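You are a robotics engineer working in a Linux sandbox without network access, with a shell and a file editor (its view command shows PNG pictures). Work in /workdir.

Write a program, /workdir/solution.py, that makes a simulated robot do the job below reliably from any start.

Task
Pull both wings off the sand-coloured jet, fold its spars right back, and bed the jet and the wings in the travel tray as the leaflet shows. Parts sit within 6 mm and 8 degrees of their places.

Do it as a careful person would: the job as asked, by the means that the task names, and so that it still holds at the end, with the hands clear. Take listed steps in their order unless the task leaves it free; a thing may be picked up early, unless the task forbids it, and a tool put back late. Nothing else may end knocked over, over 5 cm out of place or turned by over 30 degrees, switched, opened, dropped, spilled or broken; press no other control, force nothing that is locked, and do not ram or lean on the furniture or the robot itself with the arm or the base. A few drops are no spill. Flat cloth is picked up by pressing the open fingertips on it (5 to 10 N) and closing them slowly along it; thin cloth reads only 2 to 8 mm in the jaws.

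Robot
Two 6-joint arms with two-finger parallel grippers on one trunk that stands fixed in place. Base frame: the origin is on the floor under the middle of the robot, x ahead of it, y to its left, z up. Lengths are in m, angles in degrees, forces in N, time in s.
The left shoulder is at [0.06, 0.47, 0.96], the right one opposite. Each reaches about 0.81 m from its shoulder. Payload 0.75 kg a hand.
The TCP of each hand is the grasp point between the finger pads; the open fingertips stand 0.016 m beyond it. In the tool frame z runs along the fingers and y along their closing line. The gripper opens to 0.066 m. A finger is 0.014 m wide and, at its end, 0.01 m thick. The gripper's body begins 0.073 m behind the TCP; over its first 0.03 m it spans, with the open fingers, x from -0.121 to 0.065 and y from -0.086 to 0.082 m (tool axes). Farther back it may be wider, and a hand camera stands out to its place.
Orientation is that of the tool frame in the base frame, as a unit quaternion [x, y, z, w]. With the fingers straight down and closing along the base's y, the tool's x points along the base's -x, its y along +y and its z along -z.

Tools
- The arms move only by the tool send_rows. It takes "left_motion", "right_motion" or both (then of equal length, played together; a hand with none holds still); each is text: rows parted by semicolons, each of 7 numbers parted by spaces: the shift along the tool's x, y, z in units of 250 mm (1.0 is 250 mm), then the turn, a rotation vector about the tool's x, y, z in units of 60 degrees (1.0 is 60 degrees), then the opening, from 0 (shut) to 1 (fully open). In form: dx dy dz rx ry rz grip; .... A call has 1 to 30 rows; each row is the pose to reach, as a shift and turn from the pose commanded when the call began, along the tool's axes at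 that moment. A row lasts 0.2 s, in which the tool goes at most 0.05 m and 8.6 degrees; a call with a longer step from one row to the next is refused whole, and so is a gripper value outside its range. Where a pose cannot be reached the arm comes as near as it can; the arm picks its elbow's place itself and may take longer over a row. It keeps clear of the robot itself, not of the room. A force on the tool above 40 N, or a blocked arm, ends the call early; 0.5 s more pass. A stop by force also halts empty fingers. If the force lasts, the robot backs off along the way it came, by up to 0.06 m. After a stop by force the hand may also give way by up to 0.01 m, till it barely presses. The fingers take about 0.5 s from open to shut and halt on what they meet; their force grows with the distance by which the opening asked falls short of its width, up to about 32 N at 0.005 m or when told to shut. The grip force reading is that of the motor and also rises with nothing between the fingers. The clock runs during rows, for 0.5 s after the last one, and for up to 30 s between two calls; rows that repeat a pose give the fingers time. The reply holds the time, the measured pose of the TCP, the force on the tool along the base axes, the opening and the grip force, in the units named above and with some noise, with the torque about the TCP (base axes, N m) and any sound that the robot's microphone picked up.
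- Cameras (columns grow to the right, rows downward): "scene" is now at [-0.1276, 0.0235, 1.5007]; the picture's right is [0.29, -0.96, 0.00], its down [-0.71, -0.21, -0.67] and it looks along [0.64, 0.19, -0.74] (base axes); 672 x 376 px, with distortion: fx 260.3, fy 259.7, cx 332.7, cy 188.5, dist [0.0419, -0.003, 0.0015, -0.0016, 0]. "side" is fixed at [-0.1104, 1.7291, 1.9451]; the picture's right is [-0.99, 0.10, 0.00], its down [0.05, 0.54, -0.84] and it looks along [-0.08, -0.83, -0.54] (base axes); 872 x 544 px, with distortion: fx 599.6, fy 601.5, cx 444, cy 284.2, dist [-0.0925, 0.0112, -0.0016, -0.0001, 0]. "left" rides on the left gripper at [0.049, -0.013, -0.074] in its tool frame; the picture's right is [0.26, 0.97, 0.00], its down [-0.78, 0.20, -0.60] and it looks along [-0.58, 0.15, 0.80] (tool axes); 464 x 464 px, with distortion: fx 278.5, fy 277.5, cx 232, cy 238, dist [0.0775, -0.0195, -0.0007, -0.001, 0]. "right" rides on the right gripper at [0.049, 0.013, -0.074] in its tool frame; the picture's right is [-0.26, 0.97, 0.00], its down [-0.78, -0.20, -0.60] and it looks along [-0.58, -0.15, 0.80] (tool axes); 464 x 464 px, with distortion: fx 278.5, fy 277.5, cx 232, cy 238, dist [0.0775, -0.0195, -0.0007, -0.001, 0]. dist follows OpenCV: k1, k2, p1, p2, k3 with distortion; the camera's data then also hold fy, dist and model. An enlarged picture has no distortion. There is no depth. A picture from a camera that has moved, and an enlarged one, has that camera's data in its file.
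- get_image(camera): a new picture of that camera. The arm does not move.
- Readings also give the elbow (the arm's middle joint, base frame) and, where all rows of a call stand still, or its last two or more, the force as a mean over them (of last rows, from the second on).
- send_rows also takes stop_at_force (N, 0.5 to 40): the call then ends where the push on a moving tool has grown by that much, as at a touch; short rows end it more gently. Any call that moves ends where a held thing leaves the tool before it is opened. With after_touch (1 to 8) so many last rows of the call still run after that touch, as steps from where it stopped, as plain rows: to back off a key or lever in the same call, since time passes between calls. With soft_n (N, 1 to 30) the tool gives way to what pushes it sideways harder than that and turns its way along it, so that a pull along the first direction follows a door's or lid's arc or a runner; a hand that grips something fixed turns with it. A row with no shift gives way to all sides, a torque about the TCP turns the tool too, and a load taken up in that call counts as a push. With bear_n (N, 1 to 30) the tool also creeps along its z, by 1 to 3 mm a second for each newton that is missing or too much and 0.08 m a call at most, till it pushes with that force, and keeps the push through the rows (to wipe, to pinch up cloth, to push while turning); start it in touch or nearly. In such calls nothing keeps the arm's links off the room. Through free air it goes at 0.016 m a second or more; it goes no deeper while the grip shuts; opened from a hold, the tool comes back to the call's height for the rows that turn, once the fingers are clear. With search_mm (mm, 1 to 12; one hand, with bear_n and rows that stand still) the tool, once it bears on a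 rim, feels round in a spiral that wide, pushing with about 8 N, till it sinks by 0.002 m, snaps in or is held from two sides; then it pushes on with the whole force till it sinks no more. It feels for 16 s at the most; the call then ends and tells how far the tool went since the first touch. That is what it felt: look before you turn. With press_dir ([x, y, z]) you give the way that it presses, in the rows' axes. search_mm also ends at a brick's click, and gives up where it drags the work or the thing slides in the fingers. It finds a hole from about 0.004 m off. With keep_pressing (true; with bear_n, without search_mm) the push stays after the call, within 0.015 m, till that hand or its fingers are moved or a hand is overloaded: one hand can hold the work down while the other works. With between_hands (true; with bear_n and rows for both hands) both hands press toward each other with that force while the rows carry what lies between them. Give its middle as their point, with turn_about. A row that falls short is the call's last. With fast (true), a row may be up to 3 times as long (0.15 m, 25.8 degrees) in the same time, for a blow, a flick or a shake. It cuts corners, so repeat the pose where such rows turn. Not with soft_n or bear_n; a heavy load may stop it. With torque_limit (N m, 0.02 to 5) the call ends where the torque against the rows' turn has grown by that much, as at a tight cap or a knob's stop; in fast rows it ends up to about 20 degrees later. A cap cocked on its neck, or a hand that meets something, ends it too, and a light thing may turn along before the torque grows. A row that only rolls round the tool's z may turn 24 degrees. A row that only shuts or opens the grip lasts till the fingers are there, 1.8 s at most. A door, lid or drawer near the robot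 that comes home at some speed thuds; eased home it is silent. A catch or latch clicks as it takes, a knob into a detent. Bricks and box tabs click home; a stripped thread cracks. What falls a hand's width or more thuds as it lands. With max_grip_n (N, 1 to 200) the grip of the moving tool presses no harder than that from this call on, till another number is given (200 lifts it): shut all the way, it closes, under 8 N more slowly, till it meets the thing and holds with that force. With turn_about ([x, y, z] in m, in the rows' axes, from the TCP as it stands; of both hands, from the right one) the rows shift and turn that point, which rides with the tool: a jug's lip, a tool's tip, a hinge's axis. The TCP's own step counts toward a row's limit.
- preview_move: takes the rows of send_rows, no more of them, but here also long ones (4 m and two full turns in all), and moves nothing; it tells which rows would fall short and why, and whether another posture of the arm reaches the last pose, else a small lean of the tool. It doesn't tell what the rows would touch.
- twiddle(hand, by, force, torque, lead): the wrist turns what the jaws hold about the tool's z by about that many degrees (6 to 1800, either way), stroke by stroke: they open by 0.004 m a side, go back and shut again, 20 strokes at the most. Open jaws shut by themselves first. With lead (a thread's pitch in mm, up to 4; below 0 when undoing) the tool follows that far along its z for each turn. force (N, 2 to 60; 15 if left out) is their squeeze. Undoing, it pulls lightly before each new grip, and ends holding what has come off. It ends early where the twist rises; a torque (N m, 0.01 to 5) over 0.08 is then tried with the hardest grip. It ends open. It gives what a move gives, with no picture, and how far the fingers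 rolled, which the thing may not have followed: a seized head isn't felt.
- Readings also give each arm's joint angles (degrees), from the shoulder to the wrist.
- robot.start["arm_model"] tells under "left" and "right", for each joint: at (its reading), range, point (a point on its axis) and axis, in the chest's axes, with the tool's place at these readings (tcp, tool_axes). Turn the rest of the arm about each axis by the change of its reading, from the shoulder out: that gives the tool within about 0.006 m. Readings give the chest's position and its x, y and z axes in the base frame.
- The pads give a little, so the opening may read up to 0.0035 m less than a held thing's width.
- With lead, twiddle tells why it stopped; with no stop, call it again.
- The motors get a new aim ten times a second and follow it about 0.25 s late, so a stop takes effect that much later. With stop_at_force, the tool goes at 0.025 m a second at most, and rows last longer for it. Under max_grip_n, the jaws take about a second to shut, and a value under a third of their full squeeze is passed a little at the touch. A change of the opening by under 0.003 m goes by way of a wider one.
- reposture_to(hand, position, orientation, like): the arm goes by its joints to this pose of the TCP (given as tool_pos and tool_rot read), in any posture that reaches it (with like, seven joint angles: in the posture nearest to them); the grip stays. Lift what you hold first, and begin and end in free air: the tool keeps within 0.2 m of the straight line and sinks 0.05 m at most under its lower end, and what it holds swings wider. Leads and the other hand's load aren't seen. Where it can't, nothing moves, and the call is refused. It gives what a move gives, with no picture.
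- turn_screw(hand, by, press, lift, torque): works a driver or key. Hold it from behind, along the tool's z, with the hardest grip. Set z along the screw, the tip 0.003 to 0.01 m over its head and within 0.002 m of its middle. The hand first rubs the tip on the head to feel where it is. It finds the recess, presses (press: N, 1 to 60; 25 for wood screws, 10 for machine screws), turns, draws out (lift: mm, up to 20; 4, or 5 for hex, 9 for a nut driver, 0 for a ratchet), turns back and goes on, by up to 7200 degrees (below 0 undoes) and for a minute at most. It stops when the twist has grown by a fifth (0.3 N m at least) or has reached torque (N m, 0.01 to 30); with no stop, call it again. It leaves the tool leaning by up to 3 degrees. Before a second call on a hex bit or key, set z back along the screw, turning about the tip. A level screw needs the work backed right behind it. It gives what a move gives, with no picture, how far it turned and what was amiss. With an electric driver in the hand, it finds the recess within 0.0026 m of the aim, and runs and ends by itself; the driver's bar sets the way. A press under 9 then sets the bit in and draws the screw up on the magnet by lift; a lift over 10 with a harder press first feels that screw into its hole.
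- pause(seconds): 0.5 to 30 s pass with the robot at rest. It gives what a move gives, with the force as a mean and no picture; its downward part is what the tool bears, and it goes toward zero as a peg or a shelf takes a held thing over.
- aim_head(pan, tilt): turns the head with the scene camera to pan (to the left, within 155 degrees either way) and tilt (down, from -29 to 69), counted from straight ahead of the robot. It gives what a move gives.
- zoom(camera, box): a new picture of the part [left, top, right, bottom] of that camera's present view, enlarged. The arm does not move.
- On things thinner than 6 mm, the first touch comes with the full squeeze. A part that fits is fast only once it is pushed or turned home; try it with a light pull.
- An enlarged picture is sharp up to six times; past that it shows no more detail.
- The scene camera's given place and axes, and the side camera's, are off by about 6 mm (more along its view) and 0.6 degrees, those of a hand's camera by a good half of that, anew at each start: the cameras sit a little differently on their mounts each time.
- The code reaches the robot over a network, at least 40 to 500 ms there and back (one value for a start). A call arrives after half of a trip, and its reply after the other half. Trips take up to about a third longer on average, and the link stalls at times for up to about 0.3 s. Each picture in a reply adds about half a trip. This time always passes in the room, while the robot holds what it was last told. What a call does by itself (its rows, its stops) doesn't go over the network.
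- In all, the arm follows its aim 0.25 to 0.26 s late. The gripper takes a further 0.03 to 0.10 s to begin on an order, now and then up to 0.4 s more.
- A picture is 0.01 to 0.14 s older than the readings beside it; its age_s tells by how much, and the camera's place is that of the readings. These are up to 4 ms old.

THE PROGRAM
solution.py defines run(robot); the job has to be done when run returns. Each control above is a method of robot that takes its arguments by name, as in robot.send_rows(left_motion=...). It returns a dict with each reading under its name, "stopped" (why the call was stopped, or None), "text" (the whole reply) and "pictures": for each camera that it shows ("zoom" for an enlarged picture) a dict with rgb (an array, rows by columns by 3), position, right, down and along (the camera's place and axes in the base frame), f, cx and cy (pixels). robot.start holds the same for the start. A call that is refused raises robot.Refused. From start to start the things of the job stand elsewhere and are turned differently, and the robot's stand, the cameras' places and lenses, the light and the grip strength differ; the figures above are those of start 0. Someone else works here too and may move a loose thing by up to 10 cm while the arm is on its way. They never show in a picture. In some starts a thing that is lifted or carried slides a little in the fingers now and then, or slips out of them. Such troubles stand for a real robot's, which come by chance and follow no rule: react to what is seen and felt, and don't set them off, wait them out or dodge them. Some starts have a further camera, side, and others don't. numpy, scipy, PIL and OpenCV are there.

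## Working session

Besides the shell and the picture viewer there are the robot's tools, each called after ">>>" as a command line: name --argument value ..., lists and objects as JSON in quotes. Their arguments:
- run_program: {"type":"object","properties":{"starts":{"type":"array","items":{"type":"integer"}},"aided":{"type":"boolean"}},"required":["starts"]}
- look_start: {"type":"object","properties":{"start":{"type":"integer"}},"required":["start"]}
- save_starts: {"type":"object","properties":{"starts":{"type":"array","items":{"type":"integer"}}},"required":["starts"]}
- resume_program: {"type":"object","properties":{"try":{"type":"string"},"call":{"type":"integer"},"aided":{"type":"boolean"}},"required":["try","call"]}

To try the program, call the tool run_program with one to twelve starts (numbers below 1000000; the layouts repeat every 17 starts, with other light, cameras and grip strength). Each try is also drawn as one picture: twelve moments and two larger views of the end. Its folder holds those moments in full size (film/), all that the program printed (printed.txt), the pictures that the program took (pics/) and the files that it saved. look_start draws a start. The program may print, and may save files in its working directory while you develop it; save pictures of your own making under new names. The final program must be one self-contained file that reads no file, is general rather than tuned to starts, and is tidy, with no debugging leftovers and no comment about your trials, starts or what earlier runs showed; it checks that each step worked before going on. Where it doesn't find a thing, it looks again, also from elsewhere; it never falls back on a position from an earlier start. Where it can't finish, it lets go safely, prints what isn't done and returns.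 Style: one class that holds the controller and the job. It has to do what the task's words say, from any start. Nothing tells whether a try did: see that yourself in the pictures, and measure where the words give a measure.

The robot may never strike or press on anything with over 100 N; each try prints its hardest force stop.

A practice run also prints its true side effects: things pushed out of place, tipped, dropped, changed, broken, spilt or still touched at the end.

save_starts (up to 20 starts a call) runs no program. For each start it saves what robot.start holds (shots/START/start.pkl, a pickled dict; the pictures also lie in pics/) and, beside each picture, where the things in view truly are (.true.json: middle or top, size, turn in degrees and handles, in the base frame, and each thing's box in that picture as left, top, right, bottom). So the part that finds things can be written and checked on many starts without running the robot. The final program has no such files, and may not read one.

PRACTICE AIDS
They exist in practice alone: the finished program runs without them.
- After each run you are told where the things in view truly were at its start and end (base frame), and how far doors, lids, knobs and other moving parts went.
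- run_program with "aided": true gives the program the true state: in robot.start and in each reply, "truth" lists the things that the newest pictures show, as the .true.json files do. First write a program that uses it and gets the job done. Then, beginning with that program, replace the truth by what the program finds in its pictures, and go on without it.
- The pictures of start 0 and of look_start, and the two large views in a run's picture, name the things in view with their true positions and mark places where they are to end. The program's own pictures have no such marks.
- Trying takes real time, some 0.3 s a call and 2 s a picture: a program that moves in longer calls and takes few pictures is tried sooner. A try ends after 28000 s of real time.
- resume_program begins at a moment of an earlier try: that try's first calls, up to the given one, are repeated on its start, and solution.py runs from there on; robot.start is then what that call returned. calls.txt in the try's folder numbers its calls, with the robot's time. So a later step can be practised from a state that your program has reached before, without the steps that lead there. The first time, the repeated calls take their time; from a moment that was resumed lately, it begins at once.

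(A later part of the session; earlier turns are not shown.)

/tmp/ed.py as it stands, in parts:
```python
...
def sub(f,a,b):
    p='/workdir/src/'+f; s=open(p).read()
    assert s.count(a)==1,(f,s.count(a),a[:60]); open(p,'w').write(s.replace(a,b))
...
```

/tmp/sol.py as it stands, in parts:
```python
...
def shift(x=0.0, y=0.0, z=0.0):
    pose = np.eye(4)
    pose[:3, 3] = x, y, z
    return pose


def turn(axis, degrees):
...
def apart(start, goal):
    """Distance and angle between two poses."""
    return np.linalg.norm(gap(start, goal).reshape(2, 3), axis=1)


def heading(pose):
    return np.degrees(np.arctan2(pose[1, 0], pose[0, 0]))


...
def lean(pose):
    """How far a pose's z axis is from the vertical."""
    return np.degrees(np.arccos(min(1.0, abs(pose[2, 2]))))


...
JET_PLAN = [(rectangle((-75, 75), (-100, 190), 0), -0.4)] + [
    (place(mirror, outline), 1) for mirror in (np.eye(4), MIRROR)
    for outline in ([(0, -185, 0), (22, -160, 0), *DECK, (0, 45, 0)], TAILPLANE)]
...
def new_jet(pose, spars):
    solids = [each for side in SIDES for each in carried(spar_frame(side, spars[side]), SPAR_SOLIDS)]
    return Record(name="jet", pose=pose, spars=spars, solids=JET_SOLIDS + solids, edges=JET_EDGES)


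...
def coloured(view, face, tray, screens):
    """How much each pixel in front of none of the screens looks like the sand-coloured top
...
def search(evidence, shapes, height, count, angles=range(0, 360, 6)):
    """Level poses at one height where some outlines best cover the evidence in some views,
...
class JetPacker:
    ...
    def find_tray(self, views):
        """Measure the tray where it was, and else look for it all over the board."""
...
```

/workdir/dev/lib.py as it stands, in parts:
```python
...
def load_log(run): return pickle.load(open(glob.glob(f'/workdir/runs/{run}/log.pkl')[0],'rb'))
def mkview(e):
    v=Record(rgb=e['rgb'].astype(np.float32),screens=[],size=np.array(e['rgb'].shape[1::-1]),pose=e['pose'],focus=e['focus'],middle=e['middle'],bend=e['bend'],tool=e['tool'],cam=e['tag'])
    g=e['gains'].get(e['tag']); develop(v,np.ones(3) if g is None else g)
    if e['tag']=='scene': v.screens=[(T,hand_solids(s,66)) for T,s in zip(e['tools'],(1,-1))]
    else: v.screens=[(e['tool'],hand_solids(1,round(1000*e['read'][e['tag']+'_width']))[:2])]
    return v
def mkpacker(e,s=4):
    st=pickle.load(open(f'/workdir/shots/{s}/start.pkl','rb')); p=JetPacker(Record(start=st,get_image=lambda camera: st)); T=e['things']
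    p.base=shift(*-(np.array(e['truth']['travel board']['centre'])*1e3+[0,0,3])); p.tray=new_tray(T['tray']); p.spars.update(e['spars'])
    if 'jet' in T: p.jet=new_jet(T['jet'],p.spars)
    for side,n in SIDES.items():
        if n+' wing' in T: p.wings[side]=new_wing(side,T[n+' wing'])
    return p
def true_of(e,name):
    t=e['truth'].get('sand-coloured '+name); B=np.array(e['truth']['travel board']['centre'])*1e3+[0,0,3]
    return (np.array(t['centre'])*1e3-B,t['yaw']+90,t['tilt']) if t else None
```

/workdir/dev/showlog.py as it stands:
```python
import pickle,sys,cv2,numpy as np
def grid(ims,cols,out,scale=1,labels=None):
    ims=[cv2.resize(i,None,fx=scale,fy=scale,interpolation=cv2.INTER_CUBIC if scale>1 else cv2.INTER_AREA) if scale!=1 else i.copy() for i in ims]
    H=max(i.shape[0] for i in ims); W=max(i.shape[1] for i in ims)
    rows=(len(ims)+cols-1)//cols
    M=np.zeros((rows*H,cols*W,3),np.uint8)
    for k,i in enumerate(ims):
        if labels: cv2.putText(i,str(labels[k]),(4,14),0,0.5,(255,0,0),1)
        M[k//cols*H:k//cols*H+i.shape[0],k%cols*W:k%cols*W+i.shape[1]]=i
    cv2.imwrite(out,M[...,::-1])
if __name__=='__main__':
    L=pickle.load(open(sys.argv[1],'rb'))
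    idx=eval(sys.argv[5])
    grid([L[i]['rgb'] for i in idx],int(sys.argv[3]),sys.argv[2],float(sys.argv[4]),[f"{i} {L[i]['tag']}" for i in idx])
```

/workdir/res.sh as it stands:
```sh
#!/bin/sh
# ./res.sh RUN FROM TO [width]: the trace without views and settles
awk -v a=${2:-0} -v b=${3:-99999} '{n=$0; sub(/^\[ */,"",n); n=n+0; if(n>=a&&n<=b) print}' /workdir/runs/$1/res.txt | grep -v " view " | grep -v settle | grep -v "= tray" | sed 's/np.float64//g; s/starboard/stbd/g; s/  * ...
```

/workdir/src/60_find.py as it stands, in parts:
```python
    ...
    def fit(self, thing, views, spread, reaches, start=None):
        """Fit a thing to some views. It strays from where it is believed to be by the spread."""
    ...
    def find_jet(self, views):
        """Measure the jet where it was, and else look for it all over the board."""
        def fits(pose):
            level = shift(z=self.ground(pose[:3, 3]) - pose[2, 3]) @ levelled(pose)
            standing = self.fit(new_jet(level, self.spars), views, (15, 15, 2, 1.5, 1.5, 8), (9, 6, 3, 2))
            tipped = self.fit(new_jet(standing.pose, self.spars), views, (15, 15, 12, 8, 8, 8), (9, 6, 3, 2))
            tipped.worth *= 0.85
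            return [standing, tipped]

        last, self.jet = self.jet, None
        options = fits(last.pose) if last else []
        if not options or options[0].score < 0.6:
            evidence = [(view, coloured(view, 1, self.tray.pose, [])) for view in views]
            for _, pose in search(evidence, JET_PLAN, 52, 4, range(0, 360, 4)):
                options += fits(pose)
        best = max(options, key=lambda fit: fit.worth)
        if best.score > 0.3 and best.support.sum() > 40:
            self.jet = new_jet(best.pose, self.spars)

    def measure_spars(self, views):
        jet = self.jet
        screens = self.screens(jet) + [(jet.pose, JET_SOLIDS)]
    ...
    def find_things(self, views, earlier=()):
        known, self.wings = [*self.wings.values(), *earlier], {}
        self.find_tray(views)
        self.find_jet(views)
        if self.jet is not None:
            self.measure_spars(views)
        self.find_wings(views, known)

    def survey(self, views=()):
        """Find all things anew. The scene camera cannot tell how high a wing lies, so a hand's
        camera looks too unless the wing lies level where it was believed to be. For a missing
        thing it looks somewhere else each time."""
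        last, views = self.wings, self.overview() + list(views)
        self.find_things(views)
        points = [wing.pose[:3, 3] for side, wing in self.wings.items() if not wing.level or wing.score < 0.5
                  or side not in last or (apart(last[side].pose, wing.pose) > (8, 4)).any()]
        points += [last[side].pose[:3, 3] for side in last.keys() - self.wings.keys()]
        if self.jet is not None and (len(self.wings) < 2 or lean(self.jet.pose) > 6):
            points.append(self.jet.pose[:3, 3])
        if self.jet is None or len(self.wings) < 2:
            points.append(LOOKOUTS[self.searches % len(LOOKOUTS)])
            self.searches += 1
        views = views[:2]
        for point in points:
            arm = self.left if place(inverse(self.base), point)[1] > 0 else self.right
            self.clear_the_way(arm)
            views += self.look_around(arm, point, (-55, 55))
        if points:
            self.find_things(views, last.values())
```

```bash
cd /workdir; cat src/80_skills.py
```

```text
    # ------------------------------------------------------------ handling

    def pick(self, arm, thing, grip):
        """Take a thing by a grip, and look at it twice on the way in."""
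        def target(back=0.0):
            return thing.pose @ grip.pose @ shift(z=-back)

        arm.opening, arm.grip = grip.opening, grip
        self.travel(arm, target(80))
        self.follow(arm, thing)
        self.settle(arm, target(35), within=3, tries=2, pace=20)
        self.follow(arm, thing)
        self.settle(arm, target(12), within=1.5, tries=4)
        if self.tip_height(target(), grip.opening) < 1.5:
            self.move(arm, target(), shift(z=-5) @ target(), pace=4)
        else:
            self.settle(arm, target(), within=1.2, tries=4, pace=5)
        self.close_on(arm, thing, grip)

    def close_on(self, arm, thing, grip):
        self.set_jaws(arm, 0, max_grip_n=grip.force)
        if abs(self.width(arm) - grip.width) > max(1.4, 0.17 * grip.width):
            raise Trouble(f"the fingers missed the {thing.name}")
        arm.load, arm.grip, arm.hold = thing, grip, inverse(self.tool(arm)) @ thing.pose

    def release(self, arm, back=45.0):
        """Open just enough, and draw the hand back."""
        if arm.load is not None:
            arm.load.pose, arm.load = self.tool(arm) @ arm.hold, None
        self.set_jaws(arm, self.width(arm) + (7 if self.width(arm) > 15 else 20))
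        self.move(arm, arm.goal @ shift(z=-12), pace=5)
        self.move(arm, arm.goal @ shift(z=12 - back), pace=15)

    def holding(self, arm, pose, height=0.0):
        """The tool's pose that brings what it holds to a pose, or some height above it."""
        return shift(z=height) @ pose @ inverse(arm.hold)

    def lift(self, arm, height):
        self.move(arm, shift(z=height) @ self.tool(arm), pace=6)
        self.follow(arm, arm.load)

    def carry(self, arm, pose):
        """Take the held wing to a pose, as low as there is room for it and the hand."""
        solids = hand_solids(arm.side, round(self.width(arm))) + carried(arm.hold, arm.load.solids)
        corners, obstacles = np.vstack([each.corners for each in solids]), self.obstacles(arm.load)

        def room(tool):
            return min(clearance(tool, solids, obstacles), place(tool, corners)[:, 2].min())

        goal = self.holding(arm, pose)
        needed = min(18, room(self.tool(arm)) - 1, room(goal) - 1)
        for height in (60, 80, 110, 150, 200):
            if min(map(room, self.route(arm, goal, height))) > needed:
                break
        self.travel(arm, goal, height, pace=30)

    def hover(self, arm, goal, height, within):
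        """Bring the held thing over its goal, by sight, till none of it is off to the side."""
        thing = arm.load
        for _ in range(5):
            self.settle(arm, self.holding(arm, goal, height), within=0.6 * within, tries=8)
            self.follow(arm, thing, with_scene=thing is self.jet)
            miss = place(thing.pose, corners_of(thing)) - place(goal, corners_of(thing))
            if np.abs(miss[:, :2]).max() < within:
                break

    def set_wing_down(self, arm, goal):
        """Carry the held wing to a spot on the mat or to its bed, and let go."""
        wing = arm.load
        self.carry(arm, shift(z=35) @ goal)
        self.follow(arm, wing)
        if self.ground(goal[:3, 3]) > 0:
            goal = self.follow_tray() @ goal
            self.hover(arm, goal, max(0, 30 - goal[2, 3]), 1.0)
            self.settle(arm, self.holding(arm, goal, 1), within=0.8, tries=5, pace=3)
        else:
            self.settle(arm, self.holding(arm, goal, 12), within=3, tries=2)
            height = max(0.5, -self.tip_height(self.holding(arm, goal), self.width(arm)))
            self.settle(arm, self.holding(arm, goal, height), within=2, tries=2, pace=4)
        self.release(arm)
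        self.follow(arm, wing, with_scene=True, doubt=4)

    def set_jet_down(self, arm, goal):
        """Carry the held jet low and level to a spot on the mat or to its bed, and let go."""
        jet, bedding = self.jet, self.ground(goal[:3, 3]) > 0
        path = self.jet_path(arm, inverse(arm.hold), jet.pose, goal)
        if path is None:
            raise Trouble("there is no room to carry the jet")
        riders = [(wing, inverse(jet.pose)) for wing in self.wings_on_jet() if self.aloft(wing)]
        self.lift(arm, min(20, path[0][2, 3] - jet.pose[2, 3]))
        for stage in [path[:1]] + [path[first:first + 6] for first in range(1, len(path), 6)]:
            self.move(arm, *[self.holding(arm, pose) for pose in stage], pace=14)
            self.follow(arm, jet, with_scene=bedding)
        if bedding:
            goal = self.follow_tray() @ goal
            self.hover(arm, goal, 14, 1.5)
        self.settle(arm, self.holding(arm, goal, 3), within=1.5, tries=3, pace=4)
        self.move(arm, self.holding(arm, goal, -1), pace=3)
        self.release(arm, 60)
        for wing, seat in riders:
            wing.pose = jet.pose @ seat @ wing.pose

    def deliver(self, thing, goals, wishes=0.0, stops=()):
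        """Do the next leg of a thing's way: take it unless it is held, carry it, set it down."""
        arm, grip, goal = self.plan(thing, goals, wishes, stops)
        self.clear_the_way(arm)
        if arm.load is not thing:
            self.pick(arm, thing, grip)
            if thing is not self.jet:
                self.lift(arm, 30)
        if thing is self.jet:
            self.set_jet_down(arm, goal)
        else:
            self.set_wing_down(arm, goal)

    def clear_the_way(self, arm):
        if self.other(arm).load is None:
            self.park(self.other(arm))

    def take_off(self, wing):
        """Pull a wing off the jet with one hand, and lay it aside."""
        arm, grip, goal = self.plan(wing, *self.ways_off(wing))
        way = goal[:3, 3] - wing.pose[:3, 3]
        first = way * min(1, 40 / np.linalg.norm(way))
        self.clear_the_way(arm)
        self.pick(arm, wing, grip)
        self.follow(arm, wing)
        start = self.tool(arm)
        self.move(arm, shift(*first) @ start, pace=5)
        if self.follow_jet(arm, first) > 0.7:
            self.tight[wing.side] = True
            self.move(arm, start, pace=5)
            raise Trouble(f"the {wing.name} sits tight")
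        self.move(arm, shift(*way) @ start, pace=5)
        self.follow(arm, wing)
        self.lift(arm, 25)
        self.lay_aside(wing)

    def hold_jet(self, holder, hold, wing):
        """Take the jet by a fin where it stands. Gives how this has moved the wing on it."""
        before, seat = wing.pose, inverse(self.jet.pose) @ wing.pose
        self.clear_the_way(holder)
        self.pick(holder, self.jet, hold)
        self.follow(holder, self.jet)
        wing.pose = self.jet.pose @ seat
        return wing.pose @ inverse(before)

    def let_jet_go(self, holder):
        holder.goal = self.tool(holder)
        self.release(holder, 60)

    def work_loose(self, wing):
        """Pull a tight wing off while the other hand holds the jet. The arms are soft: the farther
        their commands part, the harder they pull."""
        holder, hold, (arm, grip, goal) = self.team_up(wing, partial(self.plan, wing, *self.ways_off(wing)))
        way = goal[:3, 3] - wing.pose[:3, 3]
        self.hold_jet(holder, hold, wing)
        self.pick(arm, wing, grip)
        self.follow(arm, wing)
        start, stand = self.tool(arm), self.tool(holder)
        self.move(arm, shift(*way) @ start, pace=4)
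        for back in (0, 25, 50):
            self.move(holder, shift(*-back * unit(way) * (1, 1, 0)) @ stand, pace=4)
            self.wait(1 + back / 5)
            self.follow(holder, self.jet)
            self.follow(arm, wing)
            if clearance(self.jet.pose, self.jet.solids, skin_of(wing.pose, wing.solids)) > 2:
                break
        else:
            self.move(holder, stand, pace=6)
            self.move(arm, start, pace=6)
            raise Trouble(f"the {wing.name} did not come off")
        self.let_jet_go(holder)
        self.lift(arm, 25)
        self.lay_aside(wing)

    def pry(self, wing):
        """Ease a wing that is jammed on a spar: while one hand holds the jet, the other one's shut
        fingers lean on the wing's tip from behind till it swings forward."""
        if not self.on_spar(wing):
            raise NoWay(f"the {wing.name} is not on a spar")
        seat, steps = wing.pose @ handed(wing.side), np.linspace(-14, 82, 9)
        ahead = unit(seat[:3, 1] * (1, 1, 0))
        points = place(seat, (48, -32, -5)) + np.outer(steps, ahead + UP / 12)
        holder, hold, (arm, path) = self.team_up(wing, partial(
            self.finger_path, points, np.tile(-ahead, (len(steps), 1)),
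            np.vstack([self.obstacles(self.jet, wing), skin_of(self.jet.pose, JET_SOLIDS)])))
        path = self.reach_with_fingers(arm, wing, self.hold_jet(holder, hold, wing) @ np.array(path))
        self.settle(arm, path[0], within=1.5, tries=3, pace=5)
        self.move(arm, *path[1:], pace=3)
        for _ in range(8):
            if apart(self.tool(arm), path[-1])[0] > 28:
                self.wait(6)
        back = shift(*-15 * ahead) @ self.tool(arm)
        self.move(arm, back, back @ shift(z=-60), pace=8)
        self.let_jet_go(holder)
        self.tight[wing.side] = False

    def lay_aside(self, wing):
        """Lay a wing on the mat, away from the room that the jet needs next to the tray."""
        spots = self.free_spots(wing)
        if wing.pose[2, 2] < 0:
            spots = spots @ turn("x", 180)
        self.deliver(wing, spots, (400 - spots[:, 1, 3]) / 100 + np.abs(spots[:, 0, 3] + 60) / 100)

    def bring_jet_nearer(self, wing):
        """Set the jet where the left hand can pull a wing off it with ease."""
        spots = self.free_spots(self.jet)
        self.shift_jet(spots, self.ease(self.left, wing, self.grips_for(wing), spots))

    def bring_jet_between(self, wing):
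        """Set the jet where the left hand gets at a wing on it while the right one holds a fin.
        That arm holds firmest when the jet's tail points at its shoulder."""
        spots = self.free_spots(self.jet)
        radial = unit((spots[:, :3, 3] - (self.base @ self.right.shoulder)[:3, 3]) * (1, 1, 0))
        askew = np.degrees(np.arccos((spots[:, :3, 1] * radial).sum(1).clip(-1, 1)))
        self.shift_jet(spots, self.ease(self.left, wing, self.grips_for(wing), spots)
                       + self.ease(self.right, self.jet, fin_grips(), spots) + (askew / 20) ** 2)

    def centre(self, jet):
        """Set the jet where the fingers get at both its spars."""
        spots = self.free_spots(jet)
        self.shift_jet(spots, np.linalg.norm(spots[:, :2, 3] - JET_AT_HAND, axis=1) / 30)

    def shift_jet(self, spots, ease):
        """Take the jet to an easy spot nearby, keeping the wings on it away from the table's edge."""
        seats = place(inverse(self.jet.pose), [thing.pose[:3, 3] for thing in (self.jet, *self.wings_on_jet())])
        risk = np.clip(TABLE_EDGE + 130 - spread_over(spots, seats)[..., 0].min(1), 0, None) / 2
        moves = np.array([apart(self.jet.pose, spot) @ (0.01, 0.02) for spot in spots])
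        self.deliver(self.jet, spots, 3 * ease + moves + risk)

    def fold(self, side):
        """Push a spar back with the shut fingers."""
        jet = self.jet
        spars = np.array([jet.pose @ spar_frame(side, angle) for angle in
                          np.linspace(jet.spars[side] - 12, SPAR_FOLD + 9 + 3 * self.folds[side], 9)])
        arm, path = self.finger_path(spread_over(spars, [SPAR_TOUCH])[:, 0], spars[:, :3, :3] @ SPAR_FRONT,
                                     np.vstack([self.obstacles(jet), skin_of(jet.pose, JET_SOLIDS)]))
        path = self.reach_with_fingers(arm, jet, path)
        self.settle(arm, path[0], within=1.5, tries=3, pace=5)
        self.folds[side] += 1
        self.move(arm, *path[1:], pace=4)
        self.move(arm, path[-2], path[-2] @ shift(z=-60), pace=10)

    def reach_with_fingers(self, arm, thing, path):
        """Bring the shut fingers over the start of a path. Gives the path as the thing is seen."""
        self.clear_the_way(arm)
        before, arm.opening = thing.pose, FULL_OPENING
        self.travel(arm, path[0] @ shift(z=-70))
        self.follow(arm, thing)
        self.set_jaws(arm, 0)
        path = [thing.pose @ inverse(before) @ pose for pose in path]
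        self.settle(arm, shift(z=18) @ path[0], within=2, tries=3)
        return path

    def drag(self, thing):
        """Slide a thing that cannot be gripped to an easier place, with the fingertips on it."""
        if thing is self.jet:
            easy, points = JET_AT_HAND, place(thing.pose, JET_TOP)
        else:
            easy, points = WING_AT_HAND, place(thing.pose @ handed(thing.side), WING_TOP) + 3 * UP
        obstacles, own = self.obstacles(thing), skin_of(thing.pose, thing.solids)

        def ease(way):
            rooms = np.array([clearance(shift(*part * way) @ thing.pose, thing.solids, obstacles)
                              for part in np.linspace(0.2, 1, 5)])
            return 3 * rooms.mean() + 30 * min(0, rooms.min()) - np.linalg.norm(thing.pose[:2, 3] + way[:2] - easy)

        way = max((length * slanted(bearing, 90) for length, bearing in product((20, 60), range(0, 360, 15))), key=ease)
        for point in sorted(points, key=lambda point: -point @ way):
            with suppress(NoWay):
                arm, path = self.finger_path(point + np.outer(np.linspace(0, 1, 5), way), None, obstacles,
                                             avoid=own[own[:, 2] > point[2] + 15])
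                path = self.reach_with_fingers(arm, thing, path)
                self.move(arm, path[0], shift(z=-9) @ path[0], pace=4)
                self.move(arm, *[shift(z=-9) @ pose for pose in path], pace=4, stop_at_force=16)
                self.move(arm, path[-1] @ shift(z=-50), pace=10)
                return
        raise NoWay(f"the {thing.name} is out of reach")

    def turn_over(self, wing):
        """Turn an upside-down wing over by passing it from one hand to the other."""
        grips = wing_grips(wing.side, -1, WING_ON_MAT, [22])
        giver, grip, _ = self.plan(wing, [shift(z=30) @ wing.pose], grips=grips)
        taker = self.other(giver)
        self.clear_the_way(giver)
        self.pick(giver, wing, grip)
        self.move(giver, shift(z=30) @ self.tool(giver), pace=6)
        with suppress(Trouble):
            self.follow(giver, wing)
        pose, grip = self.meeting(giver, taker)
        self.carry(giver, pose)
        taker.opening, taker.grip = grip.opening, grip
        wing.pose = self.tool(giver) @ giver.hold
        self.travel(taker, wing.pose @ grip.pose @ shift(z=-80), height=220)
        for back in (40, 15, 0):
            self.follow(taker, wing, doubt=8 if back == 40 else 3)
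            self.settle(taker, wing.pose @ grip.pose @ shift(z=-back), within=1.5, tries=4)
        self.close_on(taker, wing, grip)
        self.release(giver, 70)
        self.park(giver)
        self.follow(taker, wing)
        self.stow(wing)

    def beds(self, thing):
        """A thing's place in the tray, and its cost. Where the hand has no room, a wing may be let
        go at the height of the pegs, or a little aslant."""
        if thing is self.jet:
            return [self.tray.pose @ JET_BED], 0.0
        bed, ways = self.tray.pose @ WING_BEDS[thing.side], list(product((0, 4, 7), (0, -4, 4, -8, 8)))
        return ([bed @ shift(z=height + 0.3 * abs(roll)) @ turn("x", roll) for height, roll in ways],
                np.array([0.6 * height + 0.7 * abs(roll) for height, roll in ways]))
```

```bash
cd /workdir; cat dev/t59.py; echo ------; cat dev/t60.py; echo ------; cat dev/t52.py; echo -----; cat dev/lib.py; echo ----; cat dev/full.py; cat build.sh; cat dev/expbase.py
```

```text
from lib import *
L=load_log('047_start48'); p=mkpacker(L[3]); views=[mkview(L[i]) for i in (3,4)]; p.find_things(views)
print(p.jet and (p.jet.pose[:3,3],heading(p.jet.pose)),true_of(L[4],'jet'),p.spars)
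for s,w in p.wings.items(): print(w.name,w.pose[:3,3],heading(w.pose),w.pose[2,2],w.score,w.worth,true_of(L[4],w.name))
------
from lib import *
L=load_log('047_start48'); p=mkpacker(L[3]); views=[mkview(L[i]) for i in (3,4)]; p.find_tray(views)
ev=[(v,coloured(v,1,p.tray.pose,[])) for v in views]
for sc,pose in search(ev,JET_PLAN,52,4,range(0,360,4)): print(sc,pose[:3,3],heading(pose))
t=true_of(L[4],'jet'); T=shift(*t[0][:2])@turn('z',t[1]); f=p.fit(new_jet(T,p.spars),views,(15,15,2,1.5,1.5,8),(9,6,3,2)); print(f.pose[:3,3],heading(f.pose),f.score,f.support.sum(),len(f.support))
v=views[0]; g=lambda a: np.dstack([np.clip(a*127+127,0,255).astype(np.uint8)]*3)
grid([g(ev[0][1]),g(v.warm)],2,'/workdir/v/a.png')
------
# regression of the finder on all logged surveys:  t52.py run...
from lib import *
import re,os
for run in sys.argv[1:]:
    L=load_log(run); R=open(f'/workdir/runs/{run}/res.txt').read().split('\n'); bad=0; cnt=0
    marks=[(int(re.match(r'\[ *(\d+)',l).group(1)),l) for l in R if re.match(r'\[ *\d+ +\d+s\] (SURVEY| +\= spars)',l)]
    for (n0,a),(n1,b) in zip(marks,marks[1:]):
        if 'SURVEY' not in a or 'spars' not in b: continue
        idx=[i for i,e in enumerate(L) if n0<e['n']<=n1]
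        if not idx: continue
        p=mkpacker(L[idx[0]]); last=dict(p.wings); views=[mkview(L[i]) for i in idx]
        p.find_things(views[:2]); first={s:w.pose for s,w in p.wings.items()}
        if len(views)>2: p.find_things(views,last.values())
        cnt+=1
        for s,n in SIDES.items():
            t=true_of(L[idx[-1]],n+' wing'); w=p.wings.get(s)
            e1=np.linalg.norm(first[s][:3,3]-t[0]) if s in first else -1
            if w is None: print(run,n0,n,'MISSING',t,f'first {e1:.0f}',len(views))
            elif np.linalg.norm(w.pose[:3,3]-t[0])>4 or e1>25 or e1<0: print(run,n0,n,'err',w.pose[:3,3]-t[0],f't{np.degrees(np.arccos(w.pose[2,2])):.0f}/{t[2]} sc{w.score:.2f} w{w.worth:.2f} first {e1:.0f}',len(views))
    print(run,cnt,'surveys',flush=True)
-----
import glob,pickle,sys,time,json
for f in sorted(glob.glob('/workdir/src/*.py')): pass
_src=''.join(open(f).read() for f in sorted(glob.glob('/workdir/src/*.py')))
open('/tmp/sol.py','w').write(_src); exec(compile(_src,'/tmp/sol.py','exec'))
np.set_printoptions(precision=2, suppress=True, linewidth=200)
from showlog import grid
def things(t): return {x['name']:x for x in (t if isinstance(t,list) else t['things'])}
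def overlay(view,items,S=1,gamma=0.8):
    im=(255*(np.clip(view.rgb,0,255)/255)**gamma).astype(np.uint8)
    if S!=1: im=cv2.resize(im,None,fx=S,fy=S,interpolation=cv2.INTER_CUBIC)
    for groups,pose,col in items:
        for g in groups:
            for u in project(view,place(pose,g.points)): cv2.circle(im,tuple(np.round(((u+.5)*S-.5)*16).astype(int)),14,col,-1,cv2.LINE_AA,4)
    return im
def make_fake(s,L):
    st=pickle.load(open(f'/workdir/shots/{s}/start.pkl','rb'))
    class R:
        start=st
        def aim_head(self,**k): return L[0]['read']
    class P(JetPacker):
        queue=[]
        def shoot(self,camera,box=None):
            p=L[self.queue.pop(0)]; self.reply=p['read']; return read_view(p)
    return P(R())
def load_log(run): return pickle.load(open(glob.glob(f'/workdir/runs/{run}/log.pkl')[0],'rb'))
def mkview(e):
    v=Record(rgb=e['rgb'].astype(np.float32),screens=[],size=np.array(e['rgb'].shape[1::-1]),pose=e['pose'],focus=e['focus'],middle=e['middle'],bend=e['bend'],tool=e['tool'],cam=e['tag'])
    g=e['gains'].get(e['tag']); develop(v,np.ones(3) if g is None else g)
    if e['tag']=='scene': v.screens=[(T,hand_solids(s,66)) for T,s in zip(e['tools'],(1,-1))]
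    else: v.screens=[(e['tool'],hand_solids(1,round(1000*e['read'][e['tag']+'_width']))[:2])]
    return v
def mkpacker(e,s=4):
    st=pickle.load(open(f'/workdir/shots/{s}/start.pkl','rb')); p=JetPacker(Record(start=st,get_image=lambda camera: st)); T=e['things']
    p.base=shift(*-(np.array(e['truth']['travel board']['centre'])*1e3+[0,0,3])); p.tray=new_tray(T['tray']); p.spars.update(e['spars'])
    if 'jet' in T: p.jet=new_jet(T['jet'],p.spars)
    for side,n in SIDES.items():
        if n+' wing' in T: p.wings[side]=new_wing(side,T[n+' wing'])
    return p
def true_of(e,name):
    t=e['truth'].get('sand-coloured '+name); B=np.array(e['truth']['travel board']['centre'])*1e3+[0,0,3]
    return (np.array(t['centre'])*1e3-B,t['yaw']+90,t['tilt']) if t else None
----

import time, traceback
class Full(Exp):
    def __init__(s, robot):
        s.out=open('res.txt','w'); s.depth=0; s.t0=time.time(); s.lastview=None; super().__init__(robot); s.robot.out=s.out
    def w(s,*a): print(f'[{s.robot.n:3d} {s.reply.get("t",0):5.0f}s]','  '*s.depth+' '.join(str(x) for x in a),file=s.out,flush=True)
    def name_of(s,th): return {'jet':'sand-coloured jet','tray':'travel tray'}.get(th.name,'sand-coloured '+th.name)
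    def cmp(s,th):
        if th is None: return 'none'
        b=f'{th.name} {th.pose[:3,3]} h{heading(th.pose):.1f} t{np.degrees(np.arccos(np.clip(th.pose[2,2],-1,1))):.1f}'
        t=s.robot.truth.get(s.name_of(th))
        if not t or 'travel board' not in s.robot.truth: return b
        c=np.array(t['centre'])*1e3-s.B(); mid=place(th.pose,(0,0,50)) if th.name=='jet' else th.pose[:3,3]+(0,0,13.5*(th.name=='tray'))
        return b+f' | err {mid-c} dh{(heading(th.pose)-t["yaw"]-90+180)%360-180:.1f} tt{t["tilt"]}'
    def shoot(s,camera,box=None):
        v=super().shoot(camera,box); v.cam=camera; return v
    def hand_view(s,arm):
        v=super().hand_view(arm); s.keep(v,arm.name); s.state()
        s.w(f'view {len(s.log)-1} {arm.name} {"ok" if v.sure else "UNSURE"} {v.fit.score:.2f} n{v.fit.support.sum():.0f}',v.fit.step); return v
    def scene_view(s,p):
        v=super().scene_view(p); s.keep(v,'scene'); s.state(); return v
    def state(s):
        s.log[-1]['things']={t.name:t.pose.copy() for t in (s.tray,s.jet,*s.wings.values()) if t is not None}; s.log[-1]['spars']=dict(s.spars); s.log[-1]['gains']=dict(s.gains)
        s.log[-1]['loads']=[a.load and a.load.name for a in s.arms]
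    def play(s,arm,aims,**k):
        h=super().play(arm,aims,**k)
        if h: s.w('HALT',arm.name,[l for l in s.reply['text'].split('\n') if 'reach' in l or 'stopped' in l],s.force(arm))
        return h
    def follow(s,arm,thing,*a,**k):
        before=thing.pose
        try: f=super().follow(arm,thing,*a,**k)
        except Trouble: s.w('follow FAILED',s.cmp(thing)); raise
        s.log[-1]['after']=(thing.name,thing.pose.copy())
        s.w(f'follow {f.score:.2f} n{f.support.sum():.0f} step{gap(before,thing.pose)}',s.cmp(thing)); return f
    def follow_jet(s,*a):
        r=super().follow_jet(*a); s.w(f'jet came along {r:.2f}',s.cmp(s.jet)); return r
    def settle(s,arm,pose,*a,**k):
        n=s.robot.n; d=super().settle(arm,pose,*a,**k); s.w(f'settle {pose[:3,3]} x{s.robot.n-n} miss {gap(pose,s.tool(arm))} F{s.force(arm)}'); return d
    def set_jaws(s,arm,o,**k):
        r=super().set_jaws(arm,o,**k); s.w(f'jaws {o:.1f} -> {r:.1f} gf {s.reply[arm.name+"_gripper_force"]} tool {s.tool(arm)[:3,3]} F{s.force(arm)}'); return r
    def snap(s):
        d={k:v for k,v in vars(s).items() if k not in('robot','reply','log','moves','out','lastview','depth','t0','start_up')}
        d['wide']=Record(**{k:v for k,v in vars(s.wide).items() if k in('pose','focus','middle','bend','size')}); d['truth']=s.robot.truth
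        pickle.dump(d,open(f'state_{s.robot.n}.pkl','wb'))
    def take_step(s): s.snap(); return super().take_step()
    def survey(s,*a,**k):
        s.snap(); r=super().survey(*a,**k)
        for th in (s.tray,s.jet,*s.wings.values()): s.w('  =',s.cmp(th),*([f'level{th.level:d} sc{th.score:.2f} w{th.worth:.2f}'] if th is not None and 'wing' in th.name else []))
        s.w('  = spars',s.spars,[s.robot.truth.get(n+' stub spar',{}).get('now') for n in ('port','starboard')],s.undone()); return r
    def plan(s,thing,*a,**k):
        t=time.process_time(); arm,grip,goal=super().plan(thing,*a,**k)
        s.w(f'plan {thing.name} {arm.name} {grip.key} -> {goal[:3,3]} h{heading(goal):.0f} t{lean(goal):.0f} {time.process_time()-t:.1f}s'); return arm,grip,goal
def _trace(name):
    def f(s,*a,**k):
        d=lambda x: getattr(x,'name',None) or getattr(x,'key',None) or (x if np.ndim(x)==0 else '.')
        s.w(name.upper(),*[d(x) for x in a]); s.depth+=1
        try: return getattr(super(Traced,s),name)(*a,**k)
        except Trouble as e:
            if not hasattr(e,'told'): e.told=1; s.w('!!',type(e).__name__,e)
            raise
        finally: s.depth-=1
    f.__name__=name; return f
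class Traced(Full): pass
for _n in TRACED if 'TRACED' in globals() else 'start_up survey calibrate pick release lift hover set_wing_down set_jet_down take_off lay_aside bring_jet_nearer bring_jet_between centre pry hold_jet work_loose fold drag turn_over stow recover push_off nudge_home'.split():
    if hasattr(JetPacker,_n): setattr(Traced,_n,_trace(_n))
def run(robot):
    if 'STATE' in globals():
        import base64,zlib
        e=Traced.__new__(Traced); e.out=open('res.txt','w'); e.depth=0; e.t0=time.time(); e.log=[]; e.moves=[]; e.robot=Spy(robot); e.robot.out=e.out; e.reply=robot.start; e.robot.n=CALL
        d=pickle.loads(zlib.decompress(base64.b64decode(STATE))); e.robot.truth=d.pop('truth'); e.tight={}; e.searches=0; vars(e).update(d); e.start_up=lambda: []
    else: e=Traced(robot)
    try: (experiment if 'experiment' in globals() else Traced.work)(e)
    except BaseException: traceback.print_exc(file=e.out); raise
    finally: e.w('end; wall %.0f cpu %.0f'%(time.time()-e.t0,time.process_time())); print('calls',e.robot.n,'wall %.0f cpu %.0f'%(time.time()-e.t0,time.process_time())); e.save()
#!/bin/sh
cd /workdir
if [ -n "$1" ]; then cat src/*.py dev/expbase.py dev/$1 > solution.py; else cat src/*.py > solution.py; fi
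python3 -c "compile(open('solution.py').read(),'s','exec')"


# ======== development only
import pickle
np.set_printoptions(precision=1, suppress=True, linewidth=200)
class Spy:
    def __init__(s, robot): s._r=robot; s.start=robot.start; s.Refused=robot.Refused; s.truth={}; s.note(robot.start); s.n=0
    def note(s, r):
        t=r.get('truth')
        if t: s.truth.update({x['name']:x for x in (t if isinstance(t,list) else t['things'])})
    def __getattr__(s, k):
        def f(**kw):
            r=getattr(s._r,k)(**kw); s.note(r); s.n+=1
            if r.get('stopped'): print('   STOPPED',s.n,k,r['stopped'],file=getattr(s,'__dict__').get('out'))
            if 'sound' in r.get('text',''): print('   SOUND',s.n,[l for l in r['text'].split('\n') if 'sound' in l],file=s.__dict__.get('out'))
            return r
        return f
class Exp(JetPacker):
    def __init__(s, robot):
        s.log=[]; s.moves=[]; super().__init__(Spy(robot))
    def B(s): return np.array(s.robot.truth['travel board']['centre'])*1e3+[0,0,3]
    def tr(s, name):
        t=[v for k,v in s.robot.truth.items() if name in k][0]
        return np.array(t['centre'])*1e3-s.B(), t.get('yaw',0)+90, t.get('tilt',0), t.get('now')
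    def tpose(s, name):
        c,yaw,_,_=s.tr(name)
        if name=='jet': c[2]-=50
        return shift(*c)@turn('z',yaw)
    def say(s, tag, arm=None):
        o=f'[{s.robot.n}] {tag}'
        if arm: T=s.tool(arm); o+=f' tool {T[:3,3]} F {s.force(arm)} w {s.width(arm):.1f} gf {s.reply[arm.name+"_gripper_force"]}'
        for k,t in s.robot.truth.items():
            if 'spar' in k: o+=f' | {k[0]}spar {t["now"]}'
            elif 'sand' in k: o+=f' | {k[14]} {np.round(np.array(t["centre"])*1e3-s.B()).astype(int)} {t["yaw"]+90:.0f} t{t["tilt"]}'
        print(o)
    def keep(s, view, tag):
        s.log.append(dict(tag=tag,n=s.robot.n,truth=dict(s.robot.truth),rgb=view.rgb.astype(np.uint8),pose=view.pose,focus=view.focus,middle=view.middle,bend=view.bend,tool=getattr(view,'tool',None),read={k:v for k,v in s.reply.items() if k not in('pictures','text','truth')},tools=[s.tool(s.left),s.tool(s.right)]))
        return view
    def look(s, arm, tag):
        v=s.keep(s.hand_view(arm),tag); print(f'   look {len(s.log)-1} {tag} {v.fit.score:.2f} n{v.fit.support.sum():.0f}',v.fit.step); return v
    def scene(s, c, r, tag):
        return s.keep(s.scene_view(np.array(c)+[[x*r,y*r,0] for x in(-1,1) for y in(-1,1)]),tag)
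    def save(s): pickle.dump(s.log,open('log.pkl','wb')); pickle.dump(s.moves,open('moves.pkl','wb'))
    def play(s, arm, aims, **k):
        a0=arm.aim; r0=s.reading(arm); ok=super().play(arm,aims,**k); J=lambda T: backward(inverse(arm.shoulder)@T)
        s.moves.append(dict(n=s.robot.n,arm=arm.name,aim0=J(a0),aim=J(arm.aim),read0=J(r0),read=s.joints(arm),rows=len(aims),F=s.force(arm),A=arm.aim,R=s.reading(arm))); return ok
def run(robot):
    e=Exp(robot)
    try: experiment(e)
    finally: e.save()
```

```bash
cd /workdir; ./res.sh 047_start48 0 60 170; ls runs/047_start48; ls runs/047_start48/pics | head -40
```

```text
[2 0s] START_UP
[13 7s] CALIBRATE right .
[26 61s] CALIBRATE left .
[57 187s] !! Trouble the left hand's camera does not make out the board
[57 187s] RECOVER
[57 187s] RELEASE left
[58 190s] jaws 73.0 -> 66.0 gf 0.1 tool [-103.6 336.1 148.2] F[0.8 0.1 -0.9]
[60 194s] START_UP
calls.txt
film
film.png
log.pkl
moves.pkl
pics
printed.txt
res.txt
solution.py
000_left.json
000_left.png
000_right.json
000_right.png
000_scene.json
000_scene.png
000_side.json
000_side.png
001_left.json
001_left.png
002_right.json
002_right.png
009_scene.json
009_scene.png
010_zoom.json
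010_zoom.png
011_zoom.json
011_zoom.png
012_zoom.json
012_zoom.png
013_zoom.json
013_zoom.png
014_zoom.json
014_zoom.png
015_right.json
015_right.png
020_right.json
020_right.png
026_right.json
026_right.png
030_right.json
030_right.png
034_left.json
034_left.png
038_left.json
038_left.png
044_left.json
044_left.png
048_left.json
048_left.png
```

```bash
cd /workdir/dev; python3 t60.py; python3 - <<'E'
from lib import *
L=load_log('047_start48')
print([(i,e['tag'],e['n']) for i,e in enumerate(L)][:24])
v=mkview(L[3]); p=mkpacker(L[3]); p.find_tray([mkview(L[i]) for i in (3,4)])
g=lambda a: np.dstack([np.clip(a*127+127,0,255).astype(np.uint8)]*3)
grid([L[3]['rgb'],g(coloured(v,1,p.tray.pose,[]))],2,'/workdir/v/a.png')
E
```

```text
874.5814208984375 [ 48. 136.  52.] 172.0
873.525390625 [ 44. 148.  52.] 148.0
759.2388916015625 [ 36. 136.  52.] 132.0
739.834228515625 [ 60. 220.  52.] 56.0
[107.84 272.77  -1.15] -32.932889509864786 0.4595225188398278 142.91150335918644 311
[(0, 'scene', 9), (1, 'scene', 10), (2, 'scene', 11), (3, 'scene', 12), (4, 'scene', 13), (5, 'right', 17), (6, 'right', 21), (7, 'right', 24), (8, 'left', 30), (9, 'left', 34), (10, 'left', 37), (11, 'left', 40), (12, 'left', 44), (13, 'left', 47), (14, 'left', 50), (15, 'left', 54), (16, 'left', 57), (17, 'scene', 67), (18, 'scene', 68), (19, 'scene', 69), (20, 'scene', 70), (21, 'scene', 71), (22, 'right', 75), (23, 'right', 79)]
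```

View /workdir/v/a.png

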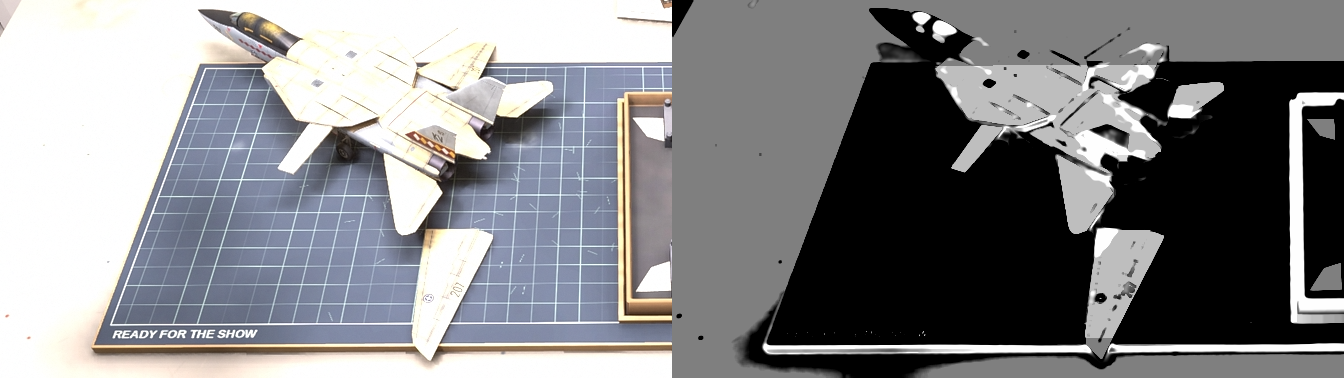

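```bash
cd /workdir/dev; cat ed.py; python3 - <<'E'
from lib import *
L=load_log('047_start48'); p=mkpacker(L[3]); views=[mkview(L[i]) for i in (3,4)]; p.find_tray(views)
for k in (1,2,3):
    ev=[(v,np.clip(k*coloured(v,1,p.tray.pose,[]),-1,1)) for v in views]
    print(k)
    for sc,pose in search(ev,JET_PLAN,52,8,range(0,360,4)): print(round(sc),pose[:3,3],heading(pose))
v=views[0]
for name,uv in (('jet',(360,105)),('jet2',(320,70)),('tail',(415,200)),('wing',(450,260)),('table',(100,100)),('table2',(560,30)),('mat',(250,250))):
    print(name,v.rgb[uv[1],uv[0]],v.yellow[uv[1],uv[0]],v.warm[uv[1],uv[0]],v.glare[uv[1],uv[0]])
print(L[3]['gains'])
E
cat /tmp/r1.txt /tmp/r2.txt
```

```text
import re,sys
def sub(f,a,b):
    p='/workdir/src/'+f; s=open(p).read()
    assert s.count(a)==1,(f,s.count(a),a[:60]); open(p,'w').write(s.replace(a,b))
def fn(f,name,new):
    "replace a whole def (top-level or method) by new text"
    p='/workdir/src/'+f; s=open(p).read()
    m=re.search(r'^( *)def '+name+r'\(',s,re.M); assert m,(f,name); ind=m.group(1)
    e=re.compile(r'^(?=\S)' if not ind else r'^(?= {0,%d}\S)'%len(ind),re.M).search(s,s.index('\n',m.start())+1)
    end=e.start() if e else len(s); old=s[m.start():end]; tail=old[len(old.rstrip('\n')):]
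    open(p,'w').write(s[:m.start()]+(new.strip('\n')+tail if new.strip() else '')+s[end:])
1
875 [ 48. 136.  52.] 172.0
874 [ 44. 148.  52.] 148.0
759 [ 36. 136.  52.] 132.0
740 [ 60. 220.  52.] 56.0
735 [-180.  -60.   52.] -64.0
708 [ 76. 260.  52.] 76.0
698 [ 76. 216.  52.] 44.0
675 [ 68. 252.  52.] 92.0
2
1185 [ 48. 136.  52.] 172.0
1141 [ 44. 152.  52.] 156.0
1049 [ 40. 144.  52.] 140.0
983 [ 60. 220.  52.] 56.0
980 [ 92. 268.  52.] -32.00000000000001
933 [ 60. 240.  52.] 72.0
933 [ 64. 256.  52.] 80.0
898 [ 56. 244.  52.] 28.0
3
1188 [ 48. 136.  52.] 172.0
1144 [ 44. 152.  52.] 156.0
1049 [ 40. 144.  52.] 140.0
984 [ 60. 220.  52.] 56.0
982 [ 92. 268.  52.] -32.00000000000001
934 [ 64. 256.  52.] 80.0
933 [ 60. 240.  52.] 72.0
902 [ 56. 244.  52.] 28.0
jet [182. 174. 151.] 0.043295506 0.20439714 0.0
jet2 [255. 255. 239.] 0.031777278 0.70000005 1.0
tail [255. 255. 255.] 0.0010484146 0.70000005 1.0
wing [254. 253. 253.] 0.002284224 0.70000005 1.0
table [254. 255. 254.] 0.001998266 0.70000005 1.0
table2 [254. 254. 254.] 0.0014380143 0.70000005 1.0
mat [120. 130. 153.] -0.066261314 -0.27650255 0.0
{'scene': array([0.6 , 0.63, 0.63])}
047_start49 122 port MISSING (array([-200.,  243., -747.]), 19.0, 180) first -1 8
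047_start49 172 port MISSING (array([-200.,  243., -747.]), 19.0, 180) first -1 8
047_start49 217 port MISSING (array([-200.,  243., -747.]), 19.0, 180) first -1 8
047_start49 255 port MISSING (array([-200.,  243., -747.]), 19.0, 180) first -1 6
047_start49 287 port MISSING (array([-200.,  243., -747.]), 19.0, 180) first -1 6
047_start49 350 port MISSING (array([-200.,  243., -747.]), 19.0, 180) first -1 6
047_start49 376 port MISSING (array([-200.,  243., -747.]), 19.0, 180) first -1 6
047_start49 415 port MISSING (array([-200.,  243., -747.]), 19.0, 180) first -1 6
047_start49 494 port MISSING (array([-200.,  243., -747.]), 19.0, 180) first -1 6
047_start49 515 port MISSING (array([-200.,  243., -747.]), 19.0, 180) first -1 6
047_start49 535 port MISSING (array([-200.,  243., -747.]), 19.0, 180) first -1 6
047_start49 557 port MISSING (array([-200.,  243., -747.]), 19.0, 180) first -1 6
047_start49 577 port MISSING (array([-200.,  243., -747.]), 19.0, 180) first -1 6
047_start49 15 surveys
047_start37 70 port MISSING (array([-1837.,  1230.,  -747.]), -49.0, 0) first -1 4
047_start37 80 port MISSING (array([-1837.,  1230.,  -747.]), -49.0, 0) first -1 4
047_start37 92 port MISSING (array([-1837.,  1230.,  -747.]), -49.0, 0) first -1 4
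047_start37 104 port MISSING (array([-1837.,  1230.,  -747.]), -49.0, 0) first -1 4
047_start37 116 port MISSING (array([-1837.,  1230.,  -747.]), -49.0, 0) first -1 4
047_start37 6 surveys
045_start32 77 starboard err [ 0.06 -4.35  0.55] t14/12 sc0.55 w3.78 first 69 6
045_start32 537 starboard err [ 3.45 -2.77 -0.91] t0/0 sc0.89 w3.09 first 5 2
045_start32 14 surveys
043_start7 13 surveys
045_start27 12 surveys
045_start30 9 surveys
045_start23 8 surveys
045_start28 37 starboard err [0.33 0.14 1.68] t3/3 sc0.83 w3.38 first 66 4
045_start28 11 surveys
045_start25 8 surveys
```

```bash
cd /workdir/dev; cat > t61.py <<'E'
# rank of the true jet pose in the coarse search, for several evidence floors
from lib import *
import os
for run in sys.argv[1:]:
    L=load_log(run); p=mkpacker(L[3]); views=[mkview(L[i]) for i in (3,4)]; p.jet=None; p.wings={}; p.find_tray(views)
    t=true_of(L[4],'jet'); T=shift(*t[0][:2],52)@turn('z',t[1]); out=[]
    base=[(v,coloured(v,1,p.tray.pose,[])) for v in views]
    for k,lo in ((1,-1),(2,-0.5),(2,-0.25),(2,0)):
        ev=[(v,np.clip(k*e,lo,1)) for v,e in base]
        r=search(ev,JET_PLAN,52,8,range(0,360,4))
        d=[apart(q,T) for _,q in r]; k=[i for i,x in enumerate(d) if x[0]<25 and x[1]<10]
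        out.append(f'{k[0]}:{d[k[0]][0]:.0f}mm {r[k[0]][0]/max(s for i,(s,q) in enumerate(r) if d[i][1]>25 or i==7):.2f}' if k else 'MISS')
    print(run,L[3]['gains']['scene'][1].round(2),out,flush=True)
E
python3 t61.py 047_start48 047_start49 047_start37 047_start66 047_start51 047_start38 047_start46 047_start50 047_start41 045_start30 045_start32 045_start27 045_start28 045_start39
```

```text
047_start48 0.63 ['MISS', '0:16mm 1.02', '0:20mm 1.15', '0:20mm 1.24']
047_start49 1.04 ['0:7mm 1.25', '0:7mm 1.29', '0:7mm 1.25', '0:7mm 1.22']
047_start37 1.04 ['0:1mm 1.41', '0:1mm 1.40', '0:1mm 1.39', '0:1mm 1.38']
047_start66 0.97 ['0:7mm 1.21', '0:7mm 1.26', '0:7mm 1.25', '0:7mm 1.22']
047_start51 1.12 ['0:6mm 1.21', '0:6mm 1.25', '0:6mm 1.21', '0:8mm 1.18']
047_start38 1.06 ['0:11mm 1.40', '0:7mm 1.44', '0:7mm 1.38', '0:7mm 1.32']
047_start46 1.01 ['0:5mm 1.34', '0:8mm 1.36', '0:8mm 1.34', '0:8mm 1.29']
047_start50 1.32 ['0:6mm 1.13', '0:6mm 1.20', '0:6mm 1.18', '0:5mm 1.17']
047_start41 0.94 ['0:4mm 1.25', '0:4mm 1.21', '0:4mm 1.18', '0:4mm 1.14']
045_start30 1.06 ['0:9mm 1.16', '0:9mm 1.26', '0:9mm 1.27', '0:9mm 1.28']
045_start32 1.02 ['0:6mm 1.22', '0:6mm 1.28', '0:6mm 1.26', '0:6mm 1.22']
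045_start27 1.04 ['0:6mm 1.13', '0:6mm 1.19', '0:6mm 1.17', '0:6mm 1.16']
045_start28 1.03 ['0:2mm 1.35', '0:2mm 1.26', '0:2mm 1.22', '0:2mm 1.18']
045_start39 1.0 ['0:4mm 1.56', '0:4mm 1.44', '0:6mm 1.38', '0:6mm 1.31']
```

```bash
cd /workdir/dev; python3 - <<'E'
from ed import *
sub('60_find.py','''            standing = self.fit(new_jet(level, self.spars), views, (15, 15, 2, 1.5, 1.5, 8), (9, 6, 3, 2))
''','''            standing = self.fit(new_jet(level, self.spars), views, (15, 15, 2, 1.5, 1.5, 8), reaches)
''')
sub('60_find.py','def fits(pose):','def fits(pose, reaches=(9, 6, 3, 2)):')
sub('60_find.py','''            evidence = [(view, coloured(view, 1, self.tray.pose, [])) for view in views]
            for _, pose in search(evidence, JET_PLAN, 52, 4, range(0, 360, 4)):
                options += fits(pose)
''','''            evidence = [(view, np.clip(2 * coloured(view, 1, self.tray.pose, []), -0.25, 1))
                        for view in views]
            for _, pose in search(evidence, JET_PLAN, 52, 4, range(0, 360, 4)):
                options += fits(pose) + fits(pose, (20, 14, 9, 6, 3, 2))
''')
sub('60_find.py','''            self.jet = new_jet(best.pose, self.spars)

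''','''            self.jet = new_jet(best.pose, self.spars)
            self.jet.score = best.score

''')
sub('60_find.py','(len(self.wings) < 2 or lean(self.jet.pose) > 6)','(len(self.wings) < 2 or lean(self.jet.pose) > 6\n                                     or self.jet.score < 0.5)')
E
cat > t62.py <<'E'
from lib import *
for run in sys.argv[1:]:
    L=load_log(run); p=mkpacker(L[3]); views=[mkview(L[i]) for i in (3,4)]; p.jet=None; p.wings={}; t0=time.process_time(); p.find_things(views)
    t=true_of(L[4],'jet'); print(run,p.jet and (p.jet.pose[:3,3]+(0,0,50)-t[0],round((heading(p.jet.pose)-t[1]+180)%360-180,1),round(p.jet.score,2)),f'{time.process_time()-t0:.1f}s',{k:v.round(2) for k,v in L[min(12,len(L)-1)]['gains'].items() if v is not None})
    for s,w in p.wings.items(): t=true_of(L[4],w.name); print('   ',w.name,w.pose[:3,3]-t[0],round(w.pose[2,2],1),t[2],round(w.score,2),round(w.worth,2))
E
python3 t62.py 047_start48 047_start49 047_start37 047_start50 045_start30 045_start27
```

```text
047_start48 (array([  9.41,   4.29, -10.33]), np.float64(0.1), np.float64(0.51)) 5.5s {'scene': array([0.6 , 0.63, 0.63]), 'left': array([1.04, 1.05, 1.04])}
    starboard wing [-262.92   -2.38  -17.41] -1.0 24 0.86 1.26
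    port wing [ -75.17 -185.33   19.67] 0.6 0 0.32 1.53
047_start49 (array([-0.19, -0.19, -0.32]), np.float64(0.5), np.float64(0.89)) 4.9s {'scene': array([1.11, 1.04, 1.  ]), 'left': array([0.85, 0.86, 0.91])}
    starboard wing [0.25 0.37 0.93] 1.0 12 0.8 1.89
    port wing [0.4  0.35 0.43] 1.0 3 0.92 1.4
047_start37 (array([-0.54,  0.44, -0.13]), np.float64(-0.0), np.float64(0.88)) 5.9s {'scene': array([1.15, 1.04, 1.  ]), 'right': array([0.92, 0.91, 0.89]), 'left': array([1.09, 1.04, 0.99])}
    starboard wing [ 1.6   0.68 -0.5 ] 1.0 0 0.8 1.76
    port wing [ 6.49  0.94 -8.24] 1.0 13 0.87 0.98
047_start50 (array([ 0.29, -0.13, -0.53]), np.float64(-0.0), np.float64(0.94)) 2.1s {'scene': array([1.3 , 1.32, 1.37]), 'left': array([1.13, 1.14, 1.17])}
    starboard wing [ 1.14  1.21 -0.41] 1.0 0 0.87 2.19
    port wing [ 0.09  0.87 -0.53] 1.0 0 0.96 2.18
045_start30 (array([-5.6 , -1.61,  2.23]), np.float64(-0.2), np.float64(0.96)) 4.1s {'scene': array([1.03, 1.06, 1.09]), 'left': array([1.33, 1.39, 1.45])}
    port wing [ 0.08  0.8  -0.44] 1.0 0 0.91 2.84
    starboard wing [-9.98 -0.94 10.46] 0.9 22 0.87 1.8
045_start27 (array([-0.25, -0.3 ,  0.12]), np.float64(-0.0), np.float64(0.92)) 2.0s {'scene': array([1.02, 1.04, 1.07]), 'left': array([0.79, 0.8 , 0.82])}
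    starboard wing [-0.16  0.93  0.74] 1.0 0 0.84 2.08
    port wing [-0.55  0.64 -0.33] 1.0 0 0.91 2.07
```

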